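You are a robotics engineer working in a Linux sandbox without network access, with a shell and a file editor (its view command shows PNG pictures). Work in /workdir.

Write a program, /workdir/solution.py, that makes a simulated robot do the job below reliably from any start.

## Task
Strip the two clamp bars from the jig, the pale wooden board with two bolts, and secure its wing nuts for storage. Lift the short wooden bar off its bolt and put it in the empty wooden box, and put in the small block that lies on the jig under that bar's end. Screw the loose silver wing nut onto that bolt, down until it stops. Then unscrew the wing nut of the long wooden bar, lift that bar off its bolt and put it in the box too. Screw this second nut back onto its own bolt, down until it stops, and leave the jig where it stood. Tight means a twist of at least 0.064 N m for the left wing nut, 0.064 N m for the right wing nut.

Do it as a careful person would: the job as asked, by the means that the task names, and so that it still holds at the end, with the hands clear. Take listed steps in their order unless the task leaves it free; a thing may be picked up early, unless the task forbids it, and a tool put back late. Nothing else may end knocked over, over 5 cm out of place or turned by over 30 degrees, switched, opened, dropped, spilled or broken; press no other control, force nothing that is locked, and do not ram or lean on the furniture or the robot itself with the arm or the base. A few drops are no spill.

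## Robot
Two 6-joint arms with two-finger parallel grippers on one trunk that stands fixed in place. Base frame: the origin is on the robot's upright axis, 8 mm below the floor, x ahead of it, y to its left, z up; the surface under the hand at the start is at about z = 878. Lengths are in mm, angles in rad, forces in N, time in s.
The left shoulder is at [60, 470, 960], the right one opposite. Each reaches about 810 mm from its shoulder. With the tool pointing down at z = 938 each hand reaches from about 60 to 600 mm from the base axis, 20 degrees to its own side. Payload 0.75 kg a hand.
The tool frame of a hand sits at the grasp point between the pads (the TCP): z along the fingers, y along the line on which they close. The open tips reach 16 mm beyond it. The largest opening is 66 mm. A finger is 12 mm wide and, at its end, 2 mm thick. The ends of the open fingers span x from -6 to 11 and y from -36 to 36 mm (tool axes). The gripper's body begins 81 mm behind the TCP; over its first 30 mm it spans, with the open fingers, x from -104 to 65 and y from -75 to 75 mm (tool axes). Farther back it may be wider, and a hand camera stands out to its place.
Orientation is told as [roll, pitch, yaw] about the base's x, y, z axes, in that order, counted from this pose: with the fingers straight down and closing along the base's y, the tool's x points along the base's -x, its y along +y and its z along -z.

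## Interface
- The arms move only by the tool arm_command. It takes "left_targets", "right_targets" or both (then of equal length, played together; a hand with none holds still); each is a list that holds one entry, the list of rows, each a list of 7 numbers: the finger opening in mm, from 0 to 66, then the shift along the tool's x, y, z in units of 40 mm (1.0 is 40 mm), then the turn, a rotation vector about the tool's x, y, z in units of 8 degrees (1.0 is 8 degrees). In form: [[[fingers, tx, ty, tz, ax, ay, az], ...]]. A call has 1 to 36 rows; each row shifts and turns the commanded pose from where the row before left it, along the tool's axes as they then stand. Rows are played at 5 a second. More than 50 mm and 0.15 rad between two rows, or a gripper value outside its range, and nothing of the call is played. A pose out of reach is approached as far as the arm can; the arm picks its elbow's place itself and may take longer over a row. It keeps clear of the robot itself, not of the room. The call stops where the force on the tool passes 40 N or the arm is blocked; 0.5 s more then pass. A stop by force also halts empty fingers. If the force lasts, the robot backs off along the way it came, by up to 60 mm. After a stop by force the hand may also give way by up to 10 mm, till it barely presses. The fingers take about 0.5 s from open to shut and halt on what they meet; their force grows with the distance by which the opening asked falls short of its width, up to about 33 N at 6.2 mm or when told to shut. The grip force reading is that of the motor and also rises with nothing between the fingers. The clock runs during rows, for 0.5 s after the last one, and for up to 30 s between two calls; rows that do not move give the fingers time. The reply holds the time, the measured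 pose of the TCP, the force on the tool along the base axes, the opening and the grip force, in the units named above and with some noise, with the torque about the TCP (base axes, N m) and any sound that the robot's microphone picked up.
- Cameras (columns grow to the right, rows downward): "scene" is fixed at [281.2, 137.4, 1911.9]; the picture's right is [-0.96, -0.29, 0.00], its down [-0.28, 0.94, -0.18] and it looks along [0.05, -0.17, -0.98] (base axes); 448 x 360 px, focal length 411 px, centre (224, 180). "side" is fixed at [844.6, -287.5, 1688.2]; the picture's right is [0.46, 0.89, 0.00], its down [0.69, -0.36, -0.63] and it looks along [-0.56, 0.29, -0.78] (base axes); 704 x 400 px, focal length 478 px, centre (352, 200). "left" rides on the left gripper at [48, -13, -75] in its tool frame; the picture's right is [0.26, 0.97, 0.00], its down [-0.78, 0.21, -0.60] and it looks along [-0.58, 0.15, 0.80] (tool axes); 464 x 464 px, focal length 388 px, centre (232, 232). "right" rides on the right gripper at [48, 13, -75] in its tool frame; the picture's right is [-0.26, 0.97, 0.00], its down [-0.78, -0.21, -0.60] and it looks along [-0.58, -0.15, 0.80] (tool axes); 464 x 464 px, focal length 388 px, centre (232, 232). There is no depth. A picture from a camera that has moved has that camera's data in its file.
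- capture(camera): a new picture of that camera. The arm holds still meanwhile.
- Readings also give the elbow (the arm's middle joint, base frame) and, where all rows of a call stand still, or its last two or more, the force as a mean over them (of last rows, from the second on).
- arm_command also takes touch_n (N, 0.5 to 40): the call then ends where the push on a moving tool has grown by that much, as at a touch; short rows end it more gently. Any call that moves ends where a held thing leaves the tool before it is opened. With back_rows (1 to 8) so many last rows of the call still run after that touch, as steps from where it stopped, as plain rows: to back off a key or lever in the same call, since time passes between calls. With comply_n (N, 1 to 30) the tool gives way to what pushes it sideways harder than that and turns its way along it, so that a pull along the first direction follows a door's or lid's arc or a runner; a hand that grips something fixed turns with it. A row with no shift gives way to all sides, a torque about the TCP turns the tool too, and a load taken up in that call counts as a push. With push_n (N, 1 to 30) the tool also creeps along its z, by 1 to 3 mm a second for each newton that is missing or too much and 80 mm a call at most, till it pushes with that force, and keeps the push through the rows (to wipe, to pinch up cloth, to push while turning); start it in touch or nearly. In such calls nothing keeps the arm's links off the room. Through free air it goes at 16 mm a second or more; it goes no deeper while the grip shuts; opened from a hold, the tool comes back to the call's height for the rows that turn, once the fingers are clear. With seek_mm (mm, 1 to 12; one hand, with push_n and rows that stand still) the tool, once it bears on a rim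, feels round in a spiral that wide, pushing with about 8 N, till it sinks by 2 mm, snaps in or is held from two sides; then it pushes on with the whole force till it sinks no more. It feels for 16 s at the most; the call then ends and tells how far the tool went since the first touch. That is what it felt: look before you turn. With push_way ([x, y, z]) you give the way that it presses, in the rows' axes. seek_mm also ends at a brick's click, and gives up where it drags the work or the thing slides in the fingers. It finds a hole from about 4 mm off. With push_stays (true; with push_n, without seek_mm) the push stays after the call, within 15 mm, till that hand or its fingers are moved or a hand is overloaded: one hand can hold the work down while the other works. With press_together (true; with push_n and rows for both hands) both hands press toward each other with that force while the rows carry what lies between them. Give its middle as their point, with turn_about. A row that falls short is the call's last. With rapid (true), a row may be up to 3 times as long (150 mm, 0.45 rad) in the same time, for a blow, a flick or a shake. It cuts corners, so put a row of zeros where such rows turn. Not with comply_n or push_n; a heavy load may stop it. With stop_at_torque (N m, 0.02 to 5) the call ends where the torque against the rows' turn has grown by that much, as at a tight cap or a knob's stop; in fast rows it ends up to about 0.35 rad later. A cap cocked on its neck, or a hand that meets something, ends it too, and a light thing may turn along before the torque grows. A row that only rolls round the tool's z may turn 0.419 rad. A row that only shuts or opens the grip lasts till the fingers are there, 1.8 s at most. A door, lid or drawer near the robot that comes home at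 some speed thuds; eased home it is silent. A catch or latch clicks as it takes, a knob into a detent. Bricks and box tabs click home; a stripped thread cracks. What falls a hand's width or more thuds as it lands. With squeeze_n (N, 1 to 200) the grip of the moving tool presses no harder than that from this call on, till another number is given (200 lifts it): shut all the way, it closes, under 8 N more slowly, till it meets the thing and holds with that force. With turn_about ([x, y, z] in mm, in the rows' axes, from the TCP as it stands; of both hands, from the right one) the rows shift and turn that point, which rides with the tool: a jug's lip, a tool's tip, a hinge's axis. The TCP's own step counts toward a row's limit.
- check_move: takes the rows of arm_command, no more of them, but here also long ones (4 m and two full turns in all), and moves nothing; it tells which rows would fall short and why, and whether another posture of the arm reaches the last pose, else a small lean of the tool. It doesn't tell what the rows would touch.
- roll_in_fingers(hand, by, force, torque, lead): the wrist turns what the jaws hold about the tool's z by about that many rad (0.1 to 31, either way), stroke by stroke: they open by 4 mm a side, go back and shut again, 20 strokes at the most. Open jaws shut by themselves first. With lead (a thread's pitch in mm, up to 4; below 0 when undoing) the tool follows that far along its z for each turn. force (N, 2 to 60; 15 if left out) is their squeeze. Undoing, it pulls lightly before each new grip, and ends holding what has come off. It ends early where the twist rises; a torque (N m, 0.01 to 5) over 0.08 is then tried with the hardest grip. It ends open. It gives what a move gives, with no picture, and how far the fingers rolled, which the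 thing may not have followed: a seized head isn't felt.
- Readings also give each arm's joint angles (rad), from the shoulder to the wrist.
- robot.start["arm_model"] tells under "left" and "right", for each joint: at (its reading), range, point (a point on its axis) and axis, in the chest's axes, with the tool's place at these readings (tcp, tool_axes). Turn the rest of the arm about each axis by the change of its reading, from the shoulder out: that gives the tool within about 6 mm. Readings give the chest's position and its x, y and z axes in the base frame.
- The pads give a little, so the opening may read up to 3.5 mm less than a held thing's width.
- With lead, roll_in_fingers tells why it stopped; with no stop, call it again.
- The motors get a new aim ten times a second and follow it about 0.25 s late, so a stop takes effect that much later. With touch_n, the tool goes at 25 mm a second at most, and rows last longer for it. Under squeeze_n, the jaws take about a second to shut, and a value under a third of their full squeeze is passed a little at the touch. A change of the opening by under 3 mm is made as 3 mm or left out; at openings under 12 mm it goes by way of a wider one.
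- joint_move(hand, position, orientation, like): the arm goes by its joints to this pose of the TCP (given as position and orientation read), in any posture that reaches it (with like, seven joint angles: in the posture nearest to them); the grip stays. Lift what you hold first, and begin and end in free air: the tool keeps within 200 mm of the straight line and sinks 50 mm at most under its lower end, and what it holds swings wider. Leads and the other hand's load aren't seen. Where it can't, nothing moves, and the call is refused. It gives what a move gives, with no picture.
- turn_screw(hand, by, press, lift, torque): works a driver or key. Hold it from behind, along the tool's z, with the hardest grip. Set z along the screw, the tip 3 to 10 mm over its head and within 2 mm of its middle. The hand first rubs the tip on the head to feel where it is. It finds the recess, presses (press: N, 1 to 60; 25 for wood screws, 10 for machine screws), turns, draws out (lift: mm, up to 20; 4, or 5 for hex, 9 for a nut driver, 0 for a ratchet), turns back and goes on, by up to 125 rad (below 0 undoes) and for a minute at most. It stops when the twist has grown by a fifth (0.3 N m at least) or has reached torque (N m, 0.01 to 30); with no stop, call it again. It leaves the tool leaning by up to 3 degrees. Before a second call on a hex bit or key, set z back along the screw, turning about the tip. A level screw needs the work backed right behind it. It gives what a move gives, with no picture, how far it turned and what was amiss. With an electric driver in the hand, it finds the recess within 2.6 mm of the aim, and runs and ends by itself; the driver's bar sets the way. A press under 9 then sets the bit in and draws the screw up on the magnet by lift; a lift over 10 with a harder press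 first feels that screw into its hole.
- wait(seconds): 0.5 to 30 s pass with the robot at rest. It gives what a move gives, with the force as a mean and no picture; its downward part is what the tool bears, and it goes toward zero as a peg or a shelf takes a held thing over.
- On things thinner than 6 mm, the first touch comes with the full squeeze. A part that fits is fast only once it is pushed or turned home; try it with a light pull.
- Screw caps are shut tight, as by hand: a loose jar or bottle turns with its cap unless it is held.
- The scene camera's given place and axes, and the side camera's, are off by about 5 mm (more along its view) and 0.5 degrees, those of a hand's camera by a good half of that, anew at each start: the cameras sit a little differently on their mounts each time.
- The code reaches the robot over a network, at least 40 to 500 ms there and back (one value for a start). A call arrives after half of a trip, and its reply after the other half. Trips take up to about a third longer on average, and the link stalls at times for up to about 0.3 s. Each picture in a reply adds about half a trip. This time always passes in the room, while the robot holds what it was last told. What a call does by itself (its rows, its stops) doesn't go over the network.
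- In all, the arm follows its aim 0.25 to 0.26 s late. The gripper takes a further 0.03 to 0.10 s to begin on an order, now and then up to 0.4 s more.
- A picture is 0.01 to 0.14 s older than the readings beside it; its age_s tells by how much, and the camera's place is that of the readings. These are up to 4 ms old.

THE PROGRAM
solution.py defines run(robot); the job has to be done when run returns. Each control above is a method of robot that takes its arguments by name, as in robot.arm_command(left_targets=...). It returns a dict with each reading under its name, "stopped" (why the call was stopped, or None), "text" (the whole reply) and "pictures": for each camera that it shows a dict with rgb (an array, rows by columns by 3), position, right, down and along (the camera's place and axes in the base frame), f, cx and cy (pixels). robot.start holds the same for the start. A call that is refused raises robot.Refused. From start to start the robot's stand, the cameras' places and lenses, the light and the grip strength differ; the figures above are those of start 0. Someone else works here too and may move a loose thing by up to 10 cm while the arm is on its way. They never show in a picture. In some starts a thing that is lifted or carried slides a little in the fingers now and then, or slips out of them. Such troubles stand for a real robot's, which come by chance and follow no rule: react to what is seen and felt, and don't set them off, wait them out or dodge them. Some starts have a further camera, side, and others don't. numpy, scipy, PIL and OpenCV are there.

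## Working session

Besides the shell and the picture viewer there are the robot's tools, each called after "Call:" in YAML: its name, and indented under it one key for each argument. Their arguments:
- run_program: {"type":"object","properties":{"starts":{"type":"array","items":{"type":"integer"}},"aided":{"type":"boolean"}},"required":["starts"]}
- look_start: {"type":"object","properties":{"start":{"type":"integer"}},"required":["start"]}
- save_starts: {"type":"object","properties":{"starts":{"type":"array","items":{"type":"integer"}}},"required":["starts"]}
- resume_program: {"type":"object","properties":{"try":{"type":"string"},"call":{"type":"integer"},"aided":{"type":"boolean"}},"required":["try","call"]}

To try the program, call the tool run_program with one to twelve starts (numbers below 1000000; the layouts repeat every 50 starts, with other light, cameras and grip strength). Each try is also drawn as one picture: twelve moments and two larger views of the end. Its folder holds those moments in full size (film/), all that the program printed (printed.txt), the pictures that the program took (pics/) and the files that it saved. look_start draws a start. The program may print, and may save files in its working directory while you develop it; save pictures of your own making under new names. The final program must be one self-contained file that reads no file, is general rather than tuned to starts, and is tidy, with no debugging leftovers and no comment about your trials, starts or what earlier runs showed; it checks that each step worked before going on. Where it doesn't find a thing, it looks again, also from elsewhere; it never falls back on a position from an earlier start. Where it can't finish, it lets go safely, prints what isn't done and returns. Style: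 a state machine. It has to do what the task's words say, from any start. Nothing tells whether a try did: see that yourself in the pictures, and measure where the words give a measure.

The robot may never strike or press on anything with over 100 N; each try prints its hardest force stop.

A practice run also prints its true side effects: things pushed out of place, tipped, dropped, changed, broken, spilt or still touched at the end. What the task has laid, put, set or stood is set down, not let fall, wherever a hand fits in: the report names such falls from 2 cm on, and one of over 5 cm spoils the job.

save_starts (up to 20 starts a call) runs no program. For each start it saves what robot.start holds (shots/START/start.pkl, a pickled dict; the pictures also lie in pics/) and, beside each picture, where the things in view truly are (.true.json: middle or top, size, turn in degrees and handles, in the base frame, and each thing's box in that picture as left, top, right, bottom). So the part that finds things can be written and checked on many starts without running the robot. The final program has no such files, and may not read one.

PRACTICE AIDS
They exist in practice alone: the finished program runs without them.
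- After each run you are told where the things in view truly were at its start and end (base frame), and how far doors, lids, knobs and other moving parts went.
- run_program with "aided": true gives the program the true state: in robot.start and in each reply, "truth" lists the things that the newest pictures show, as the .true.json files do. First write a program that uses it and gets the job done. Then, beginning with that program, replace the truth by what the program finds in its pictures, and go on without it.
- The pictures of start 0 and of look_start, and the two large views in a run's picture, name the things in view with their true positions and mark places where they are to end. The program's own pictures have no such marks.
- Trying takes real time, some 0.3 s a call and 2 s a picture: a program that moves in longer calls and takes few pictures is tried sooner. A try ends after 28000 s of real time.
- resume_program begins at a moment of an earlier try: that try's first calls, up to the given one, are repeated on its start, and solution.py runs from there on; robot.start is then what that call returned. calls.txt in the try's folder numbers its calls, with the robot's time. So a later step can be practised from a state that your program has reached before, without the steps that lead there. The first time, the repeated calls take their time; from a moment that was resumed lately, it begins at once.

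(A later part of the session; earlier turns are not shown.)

```bash
cd /workdir && cat src/e_bench.py
```

```text
# ---------------------------------------------------------------- what lies where

TABLE_LIP = 45.0        # how far before the board a thing can still lie on the table


def is_bar(fit, on_edge):
    """Straight edges are common, so a bar has to show its hole, or else to fit very well."""
    if on_edge:
        return fit.merit > 0.38 and fit.support > 0.7
    hole = Fit(fit.picture, fit.solids[1:2], fit.pose, doubt_about(fit.pose, (3, 0.5, 0.1), np.full(3, 1e-3)), 0.05)
    return hole.search((3, 2, 1), 200).polish().merit > 0.35


def fit_shank(picture, top, shift, slant, others):
    """Fits a bolt by itself, near a guess of where its top is."""
    doubt = doubt_about(top, (shift, shift, 1.5), (slant, slant, 1e-3))
    return Fit(picture, SHANK, top, doubt, 0.05, others, spacing=3).search((8, 5, 3, 2, 1), 600).polish()


def shows_bolt(fit):
    """Whether a fit of the jig has its bolt on one in the picture, unless that is hidden."""
    shank = fit_shank(fit.picture, fit.pose, 0.6, 1e-3, fit.others)
    return shank.merit > 0.1 * shank.seen or shank.seen * shank.length < 10


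class Thing:
    """A loose part, and what is known of where it is."""

    def __init__(self, name, faces, home_bolt=None):
        self.name, self.faces, self.home_bolt = name, faces, home_bolt
        self.is_nut = faces is NUT_FACES
        self.is_bar = bool(home_bolt) and not self.is_nut
        self.contrast = 0.05 if self.is_nut else 0.02
        self.pose = None
        self.bolt = None            # the bolt that it is on
        self.held = None            # its pose in the tool's frame while a hand holds it
        self.missing = False        # whether it has to be looked for
        self.misses = 0             # how many times in a row a hand has failed to take it or to set it down
        self.lay(0)

    def lay(self, face):
        """Takes it to rest on this one of its faces."""
        self.face, (self.size, self.solids) = face, self.faces[face]
        self.corners = cuboid((0, 0, self.size[2] / 2), self.size)
        spans = [np.linspace(-length / 2, length / 2, int(length / 9) + 2) for length in self.size[:2]]
        self.underside = np.array([(x, y, 0) for x in spans[0] for y in spans[1]])

    @property
    def middle(self):
        return apply(self.pose, UP * self.size[2] / 2)


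class Bench:
    """The table, the jig, the box and the parts, as the pictures have shown them."""

    def __init__(self):
        self.table = self.home = self.jig = self.box = None
        self.box_from_above = None      # the box's pose as the scene camera has it
        self.short_bar = Thing("short bar", slab_faces(SHORT_BAR_SIZE, drilled=True), "right")
        self.long_bar = Thing("long bar", slab_faces(LONG_BAR_SIZE, drilled=True), "left")
        self.block = Thing("block", slab_faces(BLOCK_SIZE))
        self.nuts = {side: Thing(side + " wing nut", NUT_FACES, side) for side in BOLTS}
        self.things = [self.short_bar, self.long_bar, self.block, *self.nuts.values()]

    def bolt(self, side, height=0.0):
        return self.jig @ pose(BOLTS[side] + UP * height)

    def height(self, thing):
        return apply(inverse(self.jig), thing.pose[:3, 3])[2]

    def inset(self, points):
        """How far points lie within the board's edge."""
        return (BOARD_SIZE[:2] / 2 - abs(apply(inverse(self.jig), points))[..., :2]).min(-1)

    def over_board(self, points, margin=0.0):
        return self.inset(points) > margin

    def inland(self, points):
        """How far points lie beyond where the board's near edge was at first. Short of that the table may end."""
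        return apply(inverse(self.home), points)[..., 0] + BOARD_SIZE[0] / 2

    def over_box(self, points, margin=0.0):
        return (abs(apply(inverse(self.box), points))[..., :2] < BOX_SIZE[:2] / 2 - margin).all(-1)

    def lying(self, but=None):
        return [thing for thing in self.things if thing is not but and thing.pose is not None and thing.held is None]

    def screens(self, but=None):
        """The parts that may hide something from a camera."""
        return [(thing.pose, thing.solids) for thing in self.things if thing is not but and thing.pose is not None]

    def alone(self, picture, thing):
        """The picture with all other parts masked."""
        return picture.without([apply(other.pose, other.corners) for other in self.lying(thing)])

    def uncluttered(self, picture, thing):
        """The picture with all that is known masked, but for one part."""
        return picture.without([*apply(self.jig, BOARD_EDGES), *(apply(*body) for body in self.obstacles(thing))])

    def ground(self, points):
        """The height of the table, the board or the box's floor under points."""
        normal, origin = self.jig[:3, 2], self.jig[:3, 3]
        board = origin[2] - (points[..., :2] - origin[:2]) @ normal[:2] / normal[2]
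        level = np.where(self.over_board(points, -3), board, self.table[2, 3])
        return level if self.box is None else np.where(self.over_box(points), self.box[2, 3] + BOX_FLOOR, level)

    def headroom(self, points):
        return (points[..., 2] - self.ground(points)).min(-1)

    def bodies(self, but):
        """The frames and corners of the box's walls and of the parts that lie about."""
        return ([(thing.pose, thing.corners) for thing in self.lying(but)]
                + [(self.box, wall.corners) for wall in BOX_SHAPE if self.box is not None])

    def obstacles(self, but):
        return [(self.jig, bolt.corners) for bolt in BOLT_SHAPES.values()] + self.bodies(but)

    def room(self, points, but=None):
        """How near a set of points comes to the bolts, the box's walls and the parts that lie about."""
        return np.min([gap(points, *body) for body in self.obstacles(but)], axis=0)

    def relief(self, points, but):
        """The height of whatever is uppermost under points, the bolts aside."""
        level = self.ground(points)
        for place, corners in self.bodies(but):
            local = apply(inverse(place), np.dstack([points[..., :2], level]))
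            inside = (abs(local - corners.mean(0)) < np.ptp(corners, axis=0) / 2 + 1)[..., :2].all(-1)
            level = np.where(inside, np.maximum(level, apply(place, corners)[:, 2].max()), level)
        return level

    def resting(self, thing, places, yaw):
        """The poses of a thing that lies at each of these places, propped up by whatever is under an end of it."""
        along = np.array([np.cos(yaw), np.sin(yaw), 0])
        levers = np.arange(1 if thing.is_nut else thing.size[0] / 2 - 3, 0, -8.0)
        ahead, behind = (self.relief(places[:, None] + way * levers[:, None] * along, thing) for way in (1, -1))
        slopes = (ahead[:, :, None] - behind[:, None]) / (levers[:, None] + levers)
        heights = (ahead[:, :, None] - slopes * levers[:, None]).reshape(len(places), -1)
        slopes = np.take_along_axis(slopes.reshape(heights.shape), heights.argmax(1)[:, None], 1)
        length = unit(along + slopes * UP)
        width = unit(np.cross(np.where(self.over_board(places)[:, None], self.jig[:3, 2], UP), length))
        poses = np.tile(np.eye(4), (len(places), 1, 1))
        poses[:, :3] = np.dstack([length, width, np.cross(length, width), np.c_[places[:, :2], heights.max(1)]])
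        return poses

    def on_table(self, jig):
        """The jig's pose with the height and slope at which it rests."""
        return flat_pose(jig[0, 3], jig[1, 3], self.table[2, 3], heading(jig)) @ BOARD_ON_TABLE

    def place_jig(self, jig):
        for thing in self.lying():
            if self.over_board(thing.pose[:3, 3]) and not self.over_box(thing.middle):
                thing.pose = jig @ inverse(self.jig) @ thing.pose
        self.jig = jig

    def find_board(self, picture, table_height):
        """Looks for the board anywhere before the robot."""
        candidates = grid(pose((0, 0, table_height)), np.arange(220, 720, 12.0), np.arange(-200, 420, 12.0),
                          np.arange(-0.63, 0.64, 0.07), base=BOARD_ON_TABLE)
        fits = sweep(picture, [BOARD], candidates, (8, 8, 8), (0.01, 0.01, 0.04), 0.08, 3, keep=3)
        return fits[0].pose if fits and fits[0].merit > 0.3 else None

    def see_jig(self, picture, side, reach=0.0, through=None, steady=False):
        """Finds the jig near where it was, or with one bolt through a point. Unless steady it may have swung round."""
        top = self.on_table(self.jig) @ pose(BOLTS[side] + UP * BOLT_HEIGHT)
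        if through is not None:
            top = top @ pose(apply(inverse(top), through) * (1, 1, 0))
        steps, fits = np.arange(-reach, reach + 0.1, 3.0), []
        for swing, enough in (0.3, 0.6), (0.45 if steady else 1.8, 0.42 if reach < 10 else 0.55):
            candidates = grid(pose(top[:3, 3]), steps, steps, np.arange(-swing, swing + 0.01, 0.03),
                              base=pose(rotation=top[:3, :3]))
            fits += sweep(picture, JIG_FROM_BOLT[side], candidates, (1.5, 1.5, 0.7), (0.003, 0.003, 0.02), 0.05, 3,
                          self.screens(), keep=2 if swing < 1 else 5)
            best = max((fit for fit in fits if shows_bolt(fit)), key=lambda fit: fit.merit, default=None)
            if best and best.support > enough:
                self.place_jig(best.pose @ pose(-BOLTS[side] - UP * BOLT_HEIGHT))
                return True
        return False

    def fit_jig(self, picture, side, top):
        """Fits the jig, which may hang from a nut, near a guess of where the top of a bolt is."""
        return Fit(picture, JIG_FROM_BOLT[side], top, doubt_about(top, (2, 2, 6), (0.02, 0.02, 0.03)), 0.05,
                   self.screens()).search().polish()

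    def see_nut_on_bolt(self, picture, nut, doubt=1.0, braced=False):
        """Finds a nut whose height is known within the doubt, and with it the jig, which cannot turn if braced."""
        side, height, steps = nut.bolt, self.height(nut), np.arange(-9, 9.1, 1.5)
        bolt = BOLT_SHAPES[side]
        candidates = grid(self.bolt(side, height), steps, steps, np.arange(0, np.pi, 0.15))
        fits = sweep(picture, NUT_SHAPE + [bolt.shifted(-BOLTS[side] - UP * height)], candidates, (1.2, 1.2, doubt),
                     (0.005, 0.005, 0.08), nut.contrast, 3, keep=2, spacing=3)
        if not fits:
            return False
        if not self.see_jig(picture, side, through=fits[0].pose[:3, 3], steady=braced):
            if not braced or fits[0].merit < 0.3:
                return False
            self.place_jig(self.jig @ pose(apply(inverse(self.bolt(side)), fits[0].pose[:3, 3]) * (1, 1, 0)))
        return self.see_nut_along(picture, nut, np.arange(-2 * doubt, 2 * doubt + 0.1, 1.0) + height)

    def see_nut_along(self, picture, nut, heights, steps=(0.0,)):
        """Finds how high a nut is on its bolt, and how it is turned. The bolt may be off by any of the steps."""
        candidates = grid(self.bolt(nut.bolt), steps, steps, np.arange(0, np.pi, 0.12), heights)
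        fits = sweep(picture, NUT_SHAPE, candidates, (0.4, 0.4, 1.0), (0.004, 0.004, 0.07), nut.contrast, 2,
                     [(self.jig, [BOLT_SHAPES[nut.bolt]])], keep=4, spacing=3)
        best = max(fits, key=lambda fit: fit.merit * fit.length, default=None)
        if best is None or best.merit < 0.25:
            return False
        nut.pose = best.pose
        return True

    def find_box(self, picture):
        """Looks for the box anywhere around the jig."""
        candidates = grid(self.table, np.arange(-150, 250, 10.0), np.arange(-520, 520, 10.0), np.arange(-1.57, 1.57, 0.07))
        candidates = [poses[~self.over_board(poses[:, :3, 3], -50)] for poses in candidates]
        fits = sweep(picture, BOX_SHAPE, candidates, (6, 6, 4), (0.005, 0.005, 0.04), 0.06, 3, keep=4)
        return [fit.pose for fit in fits]

    def box_near(self, picture, guess, reach):
        steps, twist = np.arange(-reach, reach + 0.1, 5.0), min(0.006 * reach, 0.7)
        candidates = grid(flat_pose(*guess[:2, 3], self.table[2, 3], heading(guess)), steps, steps,
                          np.arange(-twist, twist + 0.01, 0.04))
        return sweep(picture, BOX_SHAPE, candidates, (3, 3, 3), (0.01, 0.01, 0.025), 0.06, 5, keep=5)

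    def place_box(self, box):
        for thing in self.lying():
            if self.box is not None and self.over_box(thing.middle):
                thing.pose = box @ inverse(self.box) @ thing.pose
        self.box = box

    def see_box(self, picture, guess, reach, support=0.45):
        """Finds the box within reach of a guess."""
        fits = self.box_near(picture, guess, reach)
        if not fits or fits[0].support < support or fits[0].seen < 0.3:
            return False
        self.place_box(fits[0].pose)
        return True

    def box_moved(self, overview):
        """Follows the box in a picture of the scene camera. Tells whether it has moved."""
        before, after = (self.box_near(overview, self.box_from_above, reach) for reach in (0, 110))
        if not before or not after or after[0].merit < max(before[0].merit + 0.06, 0.2):
            return False
        step = step_between(self.box_from_above, after[0].pose) * (1, 1, 0, 0, 0, 1)
        self.box_from_above = after[0].pose
        self.place_box(nudged(self.box, step))
        return True

    def in_box(self, thing):
        corners = apply(thing.pose, thing.corners)
        return self.over_box(corners).all() and corners[:, 2].max() < self.box[2, 3] + BOX_SIZE[2]

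    def accept(self, thing, fits, support=0.45):
        """Takes the first of these fits for the thing, if it is good enough."""
        fit = fits[0] if fits else None
        if not fit or fit.seen < 0.4 or fit.support < support or fit.merit < (0.27 * fit.seen if thing.is_nut else 0.15):
            return False
        thing.pose = fit.pose
        if thing.bolt and thing.is_bar:
            along = apply(inverse(thing.pose), self.bolt(thing.bolt, self.height(thing))[:3, 3])[0]
            thing.pose = thing.pose @ pose((along - np.clip(along, -2, 2), 0, 0))
        return True

    def see_bar_along(self, picture, bar, heights):
        """Finds a bar with its bolt through its hole, turned any way. Unless it lies on the board it may be cocked."""
        foot, cocked = self.bolt(bar.bolt), 1.0 if max(heights) > 0 else 0.2
        fits = sweep(self.alone(picture, bar), bar.solids, grid(foot, [0], [0], np.arange(0, np.pi, 0.03), heights),
                     (2, 1, 2 * cocked), (0.04 * cocked, 0.06 * cocked, 0.02), bar.contrast, 3, [(self.jig, JIG_SHAPE[1:])])
        return self.accept(bar, [fit for fit in fits if abs(apply(inverse(fit.pose), foot[:3, 3])[1]) < 5])

    def see_on_bolt(self, picture, thing):
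        """Finds a nut or a bar on its bolt, first where it would rest and then anywhere along it."""
        thing.bolt = thing.home_bolt
        thing.lay(0)
        if thing.is_nut:
            heights = np.arange(THREAD_END - 4, THREAD_TOP + 2, 1.0)
            found = any(self.see_nut_along(picture, thing, heights, steps) for steps in ([0], np.arange(-5, 5.1, 1.0)))
        else:
            tops = BLOCK_SIZE[2] * (thing is self.short_bar), BOLT_HEIGHT - thing.size[2]
            found = any(self.see_bar_along(picture, thing, np.arange(0, top + 2, 5.0)) for top in tops)
        if not found:
            thing.bolt = None
        return found

    def see_again(self, picture, thing, reach=10, support=0.45):
        """Finds a thing close to where it was last seen."""
        steps = np.arange(-reach, reach + 0.1, 2.0)
        candidates = grid(pose(thing.pose[:3, 3]), steps, steps, np.arange(-0.2, 0.21, 0.04),
                          base=pose(rotation=thing.pose[:3, :3]))
        fits = sweep(self.alone(picture, thing), thing.solids, candidates, (1.5, 1.5, 1.0), (0.015, 0.015, 0.03),
                     thing.contrast, 3, [(self.jig, JIG_SHAPE[1:])], keep=3, spacing=3)
        return self.accept(thing, fits, support - 0.1 * (thing.is_nut and thing.face))

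    def confirm(self, picture, thing):
        """Checks a find in a second picture. The block has no hole to be known by, so it has to fit better."""
        return self.see_again(self.uncluttered(picture, thing), thing, support=0.67 if thing is self.block else 0.45)

    def see_lying(self, picture, thing, centre):
        """Finds a thing that lies anywhere around a place, on any of its faces."""
        step = 3.0 if thing.is_nut else 4.0
        places = grid(pose(centre), *[np.arange(-120, 120.1, step)] * 2, [0])[0][:, :3, 3]
        places = places[self.inland(places) > -TABLE_LIP]
        picture, found = self.uncluttered(picture, thing), []
        for face, (size, solids) in enumerate(thing.faces):
            yaws = np.arange(0, 2 * np.pi if thing.is_nut and face else np.pi, min(0.2, 8 / size[0]))
            fits = sweep(picture, solids, [self.resting(thing, places, yaw) for yaw in yaws], (2.5, 2.5, 1.5),
                         (0.015, 0.015, min(0.1, 4 / size[0])), thing.contrast, 3, keep=8, spacing=3)
            found += [(fit.merit - 0.04 * bool(face), face, fit) for fit in fits if not thing.is_bar or is_bar(fit, face)]
        _, face, fit = max(found, key=lambda entry: entry[0], default=(0, 0, None))
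        thing.lay(face)
        return bool(found) and self.accept(thing, [fit])

    def see_held(self, picture, thing, tool):
        """Finds how a thing sits in the hand."""
        guess = tool @ thing.held
        doubt = doubt_about(guess, (2.5, 0.5, 2.5), (0.02, 0.08, 0.04), tool @ pose(UP * 10))
        fit = Fit(picture, thing.solids, guess, doubt, thing.contrast, spacing=3).search().polish()
        if fit.support < 0.4:
            return False
        thing.pose, thing.held = fit.pose, inverse(tool) @ fit.pose
        return True
```

```bash
cd /workdir && cat src/f_move.py
```

```text
# ---------------------------------------------------------------- choosing grips

LEANS = np.arange(-40, 41, 5.0)     # degrees about the line on which the fingers close
TIP_GAP = 3.5                       # how far the fingertips stay above a thing's underside
PLAY, LEAST_PLAY = 16.0, 8.0        # how much wider than a thing the fingers open, to take it and to let it go
LANE = flat_pose(-8, 18, BOX_FLOOR, np.radians(75))     # the part of the box that is kept free for the long bar
NEVER = np.inf


def crowding(room):
    return np.where(room < 2, NEVER, 3 * np.maximum(12 - room, 0) ** 2 - 0.2 * np.minimum(room, 40))


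class Grip:
    """One way to hold a thing: across one of its level axes, with the hand leaned about that axis.

    tool is the hand's pose in the thing's frame. For a toppled nut the fingertips go right down to the ground.
    """

    def __init__(self, thing, axis, sign, lean, offset=0.0):
        by_hub = thing.is_nut and axis == 1
        self.thing, self.lean = thing, lean
        self.width = NUT_HUB if by_hub else thing.size[axis]
        self.makeshift = by_hub or offset != 0      # good only for moving the thing to where there is more room
        self.cost = lean ** 2 / 5 + offset ** 2
        closing = sign * np.eye(3)[axis]
        along = turn(closing * np.radians(lean)) @ -UP
        tool = pose(rotation=np.column_stack([np.cross(closing, along), closing, along])) @ pose(-UP * (FINGERTIP - 4))
        lowest = min(apply(tool, hand_points(0)[:8]), key=lambda point: point[2])
        if thing.is_nut and thing.face:
            self.tool = pose(-lowest * (0, 1, 1)) @ tool
        else:
            self.tool = pose((offset, 0, TIP_GAP + 2.5 * (thing.is_nut and not by_hub) - lowest[2])) @ tool

    def costs(self, bench, arm, places, rise=20.0, play=PLAY):
        """How awkward it is for an arm to hold the thing so at each of these poses, and to rise from there."""
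        tools = places @ self.tool
        able = arm.reaches(tools, rise)
        costs = np.full(len(tools), NEVER)
        if able.any():
            points = apply(tools[able], np.vstack([hand_points(self.width + play), hand_points(self.width)[:8]]))
            floor = np.minimum(bench.headroom(places[able, None, :3, 3]), 0) - 2
            costs[able] = np.where(bench.headroom(points) < floor, NEVER, self.cost + arm.roll_for(tools[able]) ** 2
                                   + crowding(bench.room(points, self.thing)))
        return costs


def grips_for(thing, makeshift):
    axes = [0] if thing.is_nut and thing.face else [axis for axis in (0, 1) if thing.size[axis] + PLAY < OPEN]
    grips = [Grip(thing, axis, sign, lean, offset) for axis in axes for sign in (-1, 1) for lean in LEANS
             for offset in (0, -20, 20, -40, 40) if abs(offset) < thing.size[0] / 2.5]
    return sorted((grip for grip in grips if makeshift or not grip.makeshift), key=lambda grip: grip.cost)


def best_grips(bench, arm, offers, places):
    """For each pose the least cost and the grip for it, out of offers of grips with a cost of their own."""
    best, chosen = np.full(len(places), NEVER), np.full(len(places), None)
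    for grip, extra in offers.items():
        unsettled = np.flatnonzero(best > grip.cost + extra)
        costs = grip.costs(bench, arm, places[unsettled]) + extra
        better = costs < best[unsettled]
        best[unsettled[better]], chosen[unsettled[better]] = costs[better], grip
    return best, chosen


def free_places(bench, thing):
    """Poses on the board where a thing can be set down for a while, and how cramped or near the edge each is."""
    margin = 20 + thing.size[0] / 20
    xs, ys = (np.linspace(margin - half, half - margin, int(half / 7)) for half in BOARD_SIZE[:2] / 2)
    places = np.concatenate(grid(bench.jig, xs, ys, np.radians(np.arange(0, 360, 15))))
    places = places[bench.inland(places[:, :3, 3]) > 0]
    rim = np.minimum(bench.inset(places[:, :3, 3]), bench.inland(places[:, :3, 3]) + 15)
    costs = (crowding(bench.room(apply(places, thing.underside), thing) - 4)
             + np.maximum(20 + thing.size[0] / 6 - rim, 0) ** 2 / 2)
    return places[costs < NEVER], costs[costs < NEVER]


def box_places(bench, thing):
    """Poses for a thing in the box, on its floor or else on what lies there, and how cramped each is."""
    lane, layers = bench.box @ LANE, (0.0, BLOCK_SIZE[2])
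    if thing is bench.long_bar:
        steps = np.arange(-8, 8.1, 4.0)
        places = grid(lane, steps, steps, np.radians([-8, 0, 8, 172, 180, 188]), layers)
    else:
        step, twist = (14.0, 45) if thing is bench.block else (5.0, 15)
        places = grid(raised(bench.box, BOX_FLOOR), np.arange(-35, 35.1, step), np.arange(-70, 70.1, 14.0),
                      np.radians(np.arange(0, 360, twist)))
    places = np.concatenate(places)
    points = apply(places, thing.underside + UP * 6)
    room = bench.room(points, thing)
    if thing is not bench.long_bar:
        room = np.minimum(room, gap(points, lane, bench.long_bar.corners))
    costs = crowding(np.minimum(room, 12)) + 600 * (places[:, 2, 3] > lane[2, 3] + 7)
    return places[costs < NEVER], costs[costs < NEVER]


def fingertip_poses(tip, bearings, leans):
    """Poses of the tool with the shut fingertips on a point, for bearings and leans in degrees."""
    return np.array([pose(tip, turn(UP * bearing) @ turn([0, -lean, 0]) @ TOOL_DOWN @ turn(UP * spin)) @ FROM_FINGERTIP
                     for bearing in np.radians(bearings) for lean in np.radians(leans)
                     for spin in np.radians(range(0, 360, 30))])


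def rake_shifts(bench, thing):
    """Level shifts that take a thing away from what hems it in and from the board's edge, the best first."""
    on_board = bench.over_board(thing.middle)
    ways = turn(np.outer(np.radians(range(0, 360, 5)), UP))[:, 0]
    shifts = ways[:, None] * np.arange(0, 26 if on_board else 61, 5.0)[:, None]
    points = apply(thing.pose, thing.underside + UP * 6) + shifts[:, :, None]
    edge = bench.inset(points) * (1 if on_board else -1)
    rooms = np.stack([bench.room(points[..., None, :], thing), edge]).clip(max=30)
    least = np.minimum.accumulate(rooms.min(-1), axis=-1)
    free = (least > np.minimum(least[..., :1], 2) - 3).all(0) & (bench.inland(thing.middle + shifts) > -15)
    lengths = np.linalg.norm(shifts, axis=-1)
    gains = (rooms - rooms[:, :, :1]).sum(0).mean(-1) - lengths / 30
    useful = free & (lengths > 18 if thing.is_nut else gains > 0)
    return shifts[useful][np.argsort(-gains[useful])]


def rake_plan(bench, arms, thing):
    """The arm, its first pose and the shift with which the shut fingertips move a thing clear.

    They push a nut from behind, and rest on top of anything else.
    """
    tip = apply(thing.pose, UP * (thing.size[2] - 12 * thing.is_nut))
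    tools, hand = fingertip_poses(tip, range(0, 360, 45), range(0, 31, 15)), hand_points(0)
    for shift in rake_shifts(bench, thing)[::3]:
        run_up = 22 * unit(shift) * thing.is_nut
        path = np.array([pose(offset) @ tools for offset in np.linspace(-run_up, shift - run_up, 3)])
        points = np.hstack([apply(poses, hand) for poses in path])
        room = np.where(bench.headroom(points) > -5, bench.room(points, thing), 0)
        costs = np.array([np.where(arm.reaches(path, 20).all(0), crowding(room) + 900 * tools[:, 2, 2], NEVER)
                          + arm.roll_for(tools) ** 2 + 20 * abs(tools[:, :3, 0] @ unit(shift)) for arm in arms])
        if costs.min() < NEVER:
            number, best = np.unravel_index(costs.argmin(), costs.shape)
            return arms[number], path[0, best], shift
    raise Missing(thing, f"no hand can get hold of the {thing.name}")


def brace_pose(bench, arm, side):
    """A pose with the shut fingers on a near corner of the board, clear of a hand that turns above a bolt."""
    edges = apply(bench.jig, [[(x, y, 0) for x in range(-76, -30, 6)] for y in (-163, 140)])
    tools = np.concatenate([fingertip_poses(edge[np.argmax(bench.inland(edge) > -12)], range(-90, 91, 15), range(10, 51, 10))
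                            for edge in edges])
    tools = tools[arm.reaches(tools, 75)]
    hand = hand_points(0)
    points = apply(tools, hand)
    away = np.linalg.norm(apply(inverse(bench.bolt(side)), points)[..., :2], axis=-1).min(-1) - TURNING_HAND
    room = np.minimum(bench.room(points), bench.headroom(points[:, hand[:, 2] < -20]) - 10)
    spare = np.minimum(away, room).clip(max=30) - 10 * tools[:, 2, 2]
    return tools[np.argmax(spare)] if (np.minimum(away, room) > 15).any() else None


# ---------------------------------------------------------------- fetching and carrying

CLEARANCE = 16.0
EMPTY = 7.5         # with a smaller opening than this the fingers hold nothing
BRACE_FORCE, RAKE_FORCE = 12.0, 4.0
NEAR_VIEW, SEARCH_VIEW, BOX_VIEW = 175.0, 250.0, 330.0      # how far the camera is from what it looks at


class Porter:
    """Finds, picks up, carries and sets down the loose things, with one hand at a time."""

    def __init__(self, robot, bench):
        self.robot, self.bench = robot, bench
        self.arms = [Arm(robot, "left"), Arm(robot, "right")]
        self.arm = self.load = None
        self.helper = None          # the other arm, while it holds the jig down

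    def use(self, arm):
        """Parks the hand that was at work, to make way for this one."""
        if self.arm not in (arm, None):
            self.travel(self.arm.parked)
        self.arm = arm

    def brace(self, side):
        """Has the other hand hold the jig down while this one works a bolt, where there is room for both."""
        helper = next(arm for arm in self.arms if arm is not self.arm)
        post = brace_pose(self.bench, helper, side)
        if self.helper is None and post is not None:
            self.helper = helper
            helper.move(raised(post, 70), 0)
            helper.move(raised(post, 15), pace=15.0)
            helper.settle(raised(post, 15), 3.0, 5.0, 2)
            helper.move(post, pace=8.0)
            helper.send([[0] * 7] * 8, push_n=BRACE_FORCE, push_way=helper.downward, push_stays=True)

    def unbrace(self):
        helper, self.helper = self.helper, None
        if helper:
            helper.move(raised(helper.tool, 85), pace=15.0)
            helper.move(helper.parked)

    def lift_needed(self, tools):
        """How much higher than these poses the hand and its load are clear of everything."""
        points = hand_points(self.arm.opening)
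        if self.load:
            points = np.vstack([points, apply(self.load.held, self.load.underside)])
        points = apply(np.array(tools), points).reshape(-1, 3)
        lift = max(0.0, CLEARANCE - self.bench.headroom(points))
        while self.bench.room(points + UP * lift) < CLEARANCE:
            lift += 4.0
        return lift

    def go(self, target, **options):
        stopped = self.arm.move(self.arm.leaned(target, reach=EASY_REACH + 10), **options)
        self.check_load()
        if stopped and "reach" not in stopped and "left the tool" not in stopped:
            raise Setback(f"the {self.arm.side} hand was {stopped}")

    def travel(self, target):
        """Rises as far as needed, and crosses over to a pose or to the first clear place above it."""
        self.unbrace()
        arm, start = self.arm, self.arm.tool
        target = raised(target, self.lift_needed([target]))
        path = [start] + [arm.tool_at(joints) for joints in arm.path(arm.joints, arm.joints_for(target), 15.0)]
        low = [tool[2, 3] + lift for tool in path for lift in [self.lift_needed([tool])] if lift > 0]
        level = max(low, default=-np.inf)
        if level > start[2, 3]:
            self.go(raised(start, level - start[2, 3] + 3), pace=20.0)
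        self.go(raised(target, max(level - target[2, 3], 0)))
        if level > target[2, 3] + 5:
            self.go(target)

    def view(self, point, distance, bearing=None):
        self.travel(self.arm.view_pose(point, distance, bearing))
        if self.arm.opening < OPEN - 4:
            self.arm.grip(OPEN)
        return self.arm.look()

    def view_box(self, box):
        self.use(self.arms[1])
        return self.view(apply(box, (0, -40, BOX_SIZE[2])), BOX_VIEW, heading(self.bench.table) + np.pi / 2)

    def overview(self, camera="scene"):
        return Picture(self.robot.capture(camera=camera)["pictures"][camera])

    def nearest_arm(self, point):
        return min(self.arms, key=lambda arm: np.linalg.norm(point - arm.shoulder) - 120 * (arm is self.arm))

    def find(self, thing, centre):
        """Looks for a loose thing at a place, and then from places farther and farther around it."""
        centre = np.r_[centre[:2], self.bench.ground(centre)]
        spots = [centre + self.bench.table[:3, :3] @ (x, y, 0) for x in (0, -110, 110) for y in (0, -110, 110, -220, 220)]
        spots = [spot for spot in spots if self.bench.inland(spot) > -TABLE_LIP]
        for spot in sorted(spots, key=lambda spot: np.linalg.norm(spot - centre) + 0.6 * np.linalg.norm(spot[:2])):
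            self.use(self.nearest_arm(spot))
            if self.bench.see_lying(self.view(spot, SEARCH_VIEW), thing, spot):
                if self.bench.confirm(self.view(thing.middle, NEAR_VIEW + thing.size[0] / 3), thing):
                    return
        thing.pose = None
        raise Setback(f"the {thing.name} is nowhere to be seen")

    def check_load(self):
        load = self.load
        if load:
            load.pose = self.arm.tool @ load.held
            if self.arm.opening < EMPTY or "left the tool" in (self.arm.reply["stopped"] or ""):
                self.arm.grip(0)
                if self.arm.opening < EMPTY:
                    self.load = load.held = None
                    self.arm.grip(30)
                    raise Missing(load, f"the {load.name} slipped out of the hand")

    def pick(self, arm, grip):
        thing, bench = grip.thing, self.bench
        thing.misses += 1
        self.use(arm)
        axes = (thing.pose @ grip.tool)[:3, :3]
        self.travel(arm.facing(thing.middle + axes[:, 0] * thing.size[0] / 5, NEAR_VIEW + thing.size[0] / 3, axes))
        if arm.opening < OPEN - 4:
            arm.grip(OPEN)
        if not bench.see_again(arm.look(), thing):
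            raise Missing(thing, f"the {thing.name} is no longer where it was")
        arm.grip(grip.width + PLAY)
        self.travel(raised(thing.pose @ grip.tool, 30))
        close = raised(thing.pose @ grip.tool, thing.size[2] + 3)
        self.go(close, pace=15.0)
        arm.settle(close, 2.0, 4.0, 3)
        if (arm.tool - close)[2, 3] > 15:
            raise Missing(thing, f"something is in the way to the {thing.name}")
        if not bench.see_again(arm.look(), thing, 10 if thing.is_nut else 4) and thing.is_nut:
            raise Missing(thing, f"the {thing.name} is no longer where it was")
        arm.lower(thing.pose @ grip.tool)
        sunk = (thing.pose @ grip.tool - arm.tool)[2, 3]
        if thing.is_nut and not thing.face and sunk > 4:
            arm.move(close, pace=8.0)
            arm.lower(raised(thing.pose @ grip.tool, sunk / 2))
        arm.grip(0)
        if not -4 < arm.opening - grip.width < 2:
            arm.grip(grip.width + PLAY)
            raise Missing(thing, f"the fingers did not close on the {thing.name}")
        self.load, thing.held = thing, inverse(arm.tool) @ thing.pose
        thing.held[1, 3] = thing.misses = 0
        if thing.bolt:
            way = bench.jig[:3, 2] * (BOLT_HEIGHT + 12 - bench.height(thing))
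            self.go(pose(way) @ arm.tool, pace=5.0)
            thing.bolt = None

    def rake(self, thing):
        """Slides a thing that cannot be gripped to where there is more room."""
        thing.misses = 0
        arm, tool, shift = rake_plan(self.bench, self.arms, thing)
        self.use(arm)
        self.travel(raised(tool, 30))
        arm.grip(0)
        arm.settle(raised(tool, 15), 2.0, 4.0, 3)
        arm.lower(tool)
        press = {} if thing.is_nut else {"push_n": RAKE_FORCE, "push_way": arm.downward}
        arm.send([[0] * 7] * 8, **press)
        arm.move(pose(shift) @ arm.tool, pace=4.0, **press)
        arm.move(raised(arm.tool, 25), pace=8.0)
        thing.pose = pose(shift) @ thing.pose

    def put(self, place, play=PLAY):
        """Sets the load down at a pose, and lets go of it."""
        arm, thing = self.arm, self.load
        self.travel(raised(place @ inverse(thing.held), 25))
        self.bench.see_held(arm.look(), thing, arm.tool)
        target = place @ inverse(thing.held)
        self.go(raised(target, 18), pace=15.0)
        arm.settle(raised(target, 18), 2.0, 15.0, 2)
        self.check_load()
        arm.lower(target, 3.0)
        self.check_load()
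        if (arm.tool - target)[2, 3] > 17:
            thing.misses += 1
            if thing.misses < 2:
                raise Setback(f"something is in the way of the {thing.name}")
            self.release(OPEN / 2)
            raise Missing(thing, f"the {thing.name} is caught on something")
        self.release(play)

    def release(self, play):
        thing = self.load
        self.arm.grip(min(self.arm.opening + play, OPEN))
        thing.held = self.load = None
        thing.misses = 0
        thing.pose = self.bench.resting(thing, thing.pose[None, :3, 3], heading(thing.pose))[0]

    def let_down(self):
        """Lowers the load onto whatever is under it, and lets go of it."""
        points = apply(self.load.pose, self.load.underside)[None]
        self.arm.lower(raised(self.arm.tool, (self.bench.relief(points, self.load) - points[..., 2]).max()), 3.0)
        self.release(PLAY)

    def set_aside(self):
        """Sets the load down on a roomy part of the board that is easy to reach."""
        arm, thing = self.arm, self.load
        places = free_places(self.bench, thing)[0]
        tools = places @ inverse(thing.held)
        room = self.bench.room(apply(tools, hand_points(OPEN)[::3]), thing)
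        rim = self.bench.inset(places[:, :3, 3])
        costs = (np.linalg.norm((tools - arm.tool)[:, :3, 3], axis=1) + 30 * abs(arm.roll_for(tools))
                 - 5 * np.minimum(room, 35) - 3 * np.minimum(rim, 50) + 10 * np.maximum(arm.stretch(tools) - EASY_REACH + 15, 0))
        self.put(places[np.argmin(costs)])

    def plan(self, thing, wanted, grips):
        """The cost, the arm and the grip for taking a thing, and where to set it down for a new grip, if need be."""
        bench, rise = self.bench, 60.0 if thing.bolt else 20.0
        here = {arm: {grip: grip.costs(bench, arm, thing.pose[None], rise)[0] for grip in grips} for arm in self.arms}
        there = {arm: {grip: NEVER if grip.makeshift else wanted(arm, grip) for grip in grips} for arm in self.arms}
        plans = [(here[arm][grip] + there[arm][grip], arm, grip, None) for arm in self.arms for grip in grips]
        if min(plan[0] for plan in plans) > 300:
            places, cramped = free_places(bench, thing)
            onward = np.min([best_grips(bench, arm, there[arm], places)[0] for arm in self.arms], axis=0)
            onward += cramped + 300 + np.linalg.norm(places[:, :3, 3] - thing.middle, axis=1) / 50
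            places, onward = places[onward < NEVER], onward[onward < NEVER]
            for arm in self.arms if len(places) else []:
                costs, chosen = best_grips(bench, arm, here[arm], places)
                best = np.argmin(costs + onward)
                plans.append((costs[best] + onward[best], arm, chosen[best], places[best]))
        return min(plans, key=lambda plan: plan[0])

    def take(self, thing, wanted):
        """Gets a thing into a hand, by way of the other hand where need be.

        wanted(arm, grip) tells the cost of going on with that grip.
        """
        for _ in range(3):
            cost, arm, grip, place = self.plan(thing, wanted, grips_for(thing, makeshift=False))
            if cost == NEVER:
                cost, arm, grip, place = self.plan(thing, wanted, grips_for(thing, makeshift=True))
            if cost == NEVER and thing.bolt:
                raise Missing(thing, f"no hand can get hold of the {thing.name}")
            if cost == NEVER or (thing.misses > 1 and not thing.bolt):
                self.rake(thing)
                raise Missing(thing, f"the {thing.name} had to be slid clear first")
            self.pick(arm, grip)
            if place is None:
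                return grip
            self.put(place)
        raise Setback(f"the {thing.name} does not come within reach")

    def stow(self, thing):
        """Puts a thing in the box."""
        bench = self.bench

        def best_place(arm, grip, places, cramped):
            costs = grip.costs(bench, arm, places, 60.0, LEAST_PLAY) + cramped
            return (costs.min(), places[np.argmin(costs)]) if len(places) else (NEVER, None)

        choice = box_places(bench, thing)
        grip = self.take(thing, lambda arm, grip: best_place(arm, grip, *choice)[0] / 2)
        slot = inverse(bench.box) @ best_place(self.arm, grip, *choice)[1]
        for _ in range(2):
            self.travel(raised(bench.box @ slot @ grip.tool, BOX_SIZE[2] + 15))
            if not bench.box_moved(self.overview()):
                break
        if self.arm.stretch(bench.box @ slot @ grip.tool) > FULL_REACH:
            raise Setback("the box has been moved out of this hand's reach")
        self.put(bench.box @ slot, LEAST_PLAY)
        place, picture = thing.pose, self.view_box(bench.box)
        bench.see_box(picture, bench.box, 20, support=0.6)
        thing.pose = place
        bench.see_again(picture, thing)
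        if not bench.in_box(thing):
            raise Missing(thing, f"the {thing.name} does not lie in the box")

    def stand_up(self, nut):
        """Takes a toppled nut with the hand leaned one way, and lets it settle with the hand leaned the other."""
        if nut.face > 1:
            self.rake(nut)
            raise Missing(nut, f"the {nut.name} had to be tipped off its wing first")
        bench, rim = self.bench, apply(TOPPLED, (0, NUT_SIZE[1] / 2, 1))
        places, cramped = free_places(bench, nut)
        roomy = bench.over_board(places[:, :3, 3], 45)
        places = places[roomy] @ pose(rim + UP, turn([np.radians(72), 0, 0])) @ pose(-rim)

        def costs(arm, grip):
            return grip.costs(bench, arm, places) + cramped[roomy] if grip.tool[1, 2] < -0.4 else np.array([NEVER])

        grip = self.take(nut, lambda arm, grip: costs(arm, grip).min())
        self.put(places[np.argmin(costs(self.arm, grip))])
        self.find(nut, nut.middle)
        if nut.face:
            raise Setback(f"the {nut.name} fell back on its side")

    def drag_jig(self, side, shift):
        """Pinches the top of a bolt and drags the jig by it."""
        bench, shift = self.bench, shift * (1, 1, 0)
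        pinch = bench.bolt(side, BOLT_HEIGHT - (8 if bench.nuts[side].bolt else 13))
        ends = [pinch[:3, 3], pinch[:3, 3] + shift]
        arm = min(self.arms, key=lambda arm: np.linalg.norm(ends - arm.shoulder, axis=1).max())
        self.use(arm)
        far = max(ends, key=lambda end: np.linalg.norm(end - arm.shoulder))
        tool = arm.leaned(arm.upright(far) @ FROM_FINGERTIP, far, EASY_REACH - 15)
        hold = inverse(bench.jig) @ pose(ends[0] - far) @ tool
        self.travel(raised(bench.jig @ hold, 30))
        arm.grip(44)
        if not bench.see_jig(arm.look(), side, 9.0):
            raise Setback(f"the {side} bolt is not where it should be")
        arm.settle(raised(bench.jig @ hold, 12), 2.0, 4.0, 3)
        arm.lower(bench.jig @ hold)
        arm.grip(0)
        if arm.opening > 2:
            target = pose(shift) @ arm.tool
            arm.move(target, pace=4.0)
            arm.settle(target, 2.0, 5.0, 2)
            bench.place_jig(pose(shift) @ bench.jig)
        arm.grip(44)

    def swing_jig(self, angle):
        """Turns the jig about its right end, by pushing its left end along with the shut fingers."""
        bench, arm, way = self.bench, self.arms[0], np.sign(angle)
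        pivot, edge = apply(bench.jig, [(0, -150, 0), (way * BOARD_SIZE[0] / 2, 140, -BOARD_SIZE[2] + 2 - 3 * (way > 0))])
        push = -way * unit(bench.jig[:3, 0] * (1, 1, 0))
        edge[2] += 3 * (bench.inland(edge) < -15)
        self.use(arm)
        start, end = (arm.leaned(pose(tip, turn(UP * heading(bench.jig)) @ TOOL_DOWN) @ FROM_FINGERTIP, tip,
                                 EASY_REACH - 15)
                      for tip in (edge - 22 * push, edge + (290 * abs(angle) - 6) * push))
        self.travel(raised(start, 30))
        arm.grip(0)
        arm.settle(raised(start, 15), 3.0, 5.0, 2)
        arm.lower(start, 3.0)
        arm.move(end, pace=4.0)
        arm.move(pose(10 * (UP - push)) @ arm.tool, pace=8.0)
        bench.place_jig(pose(pivot, turn(UP * angle)) @ pose(-pivot) @ bench.jig)
```

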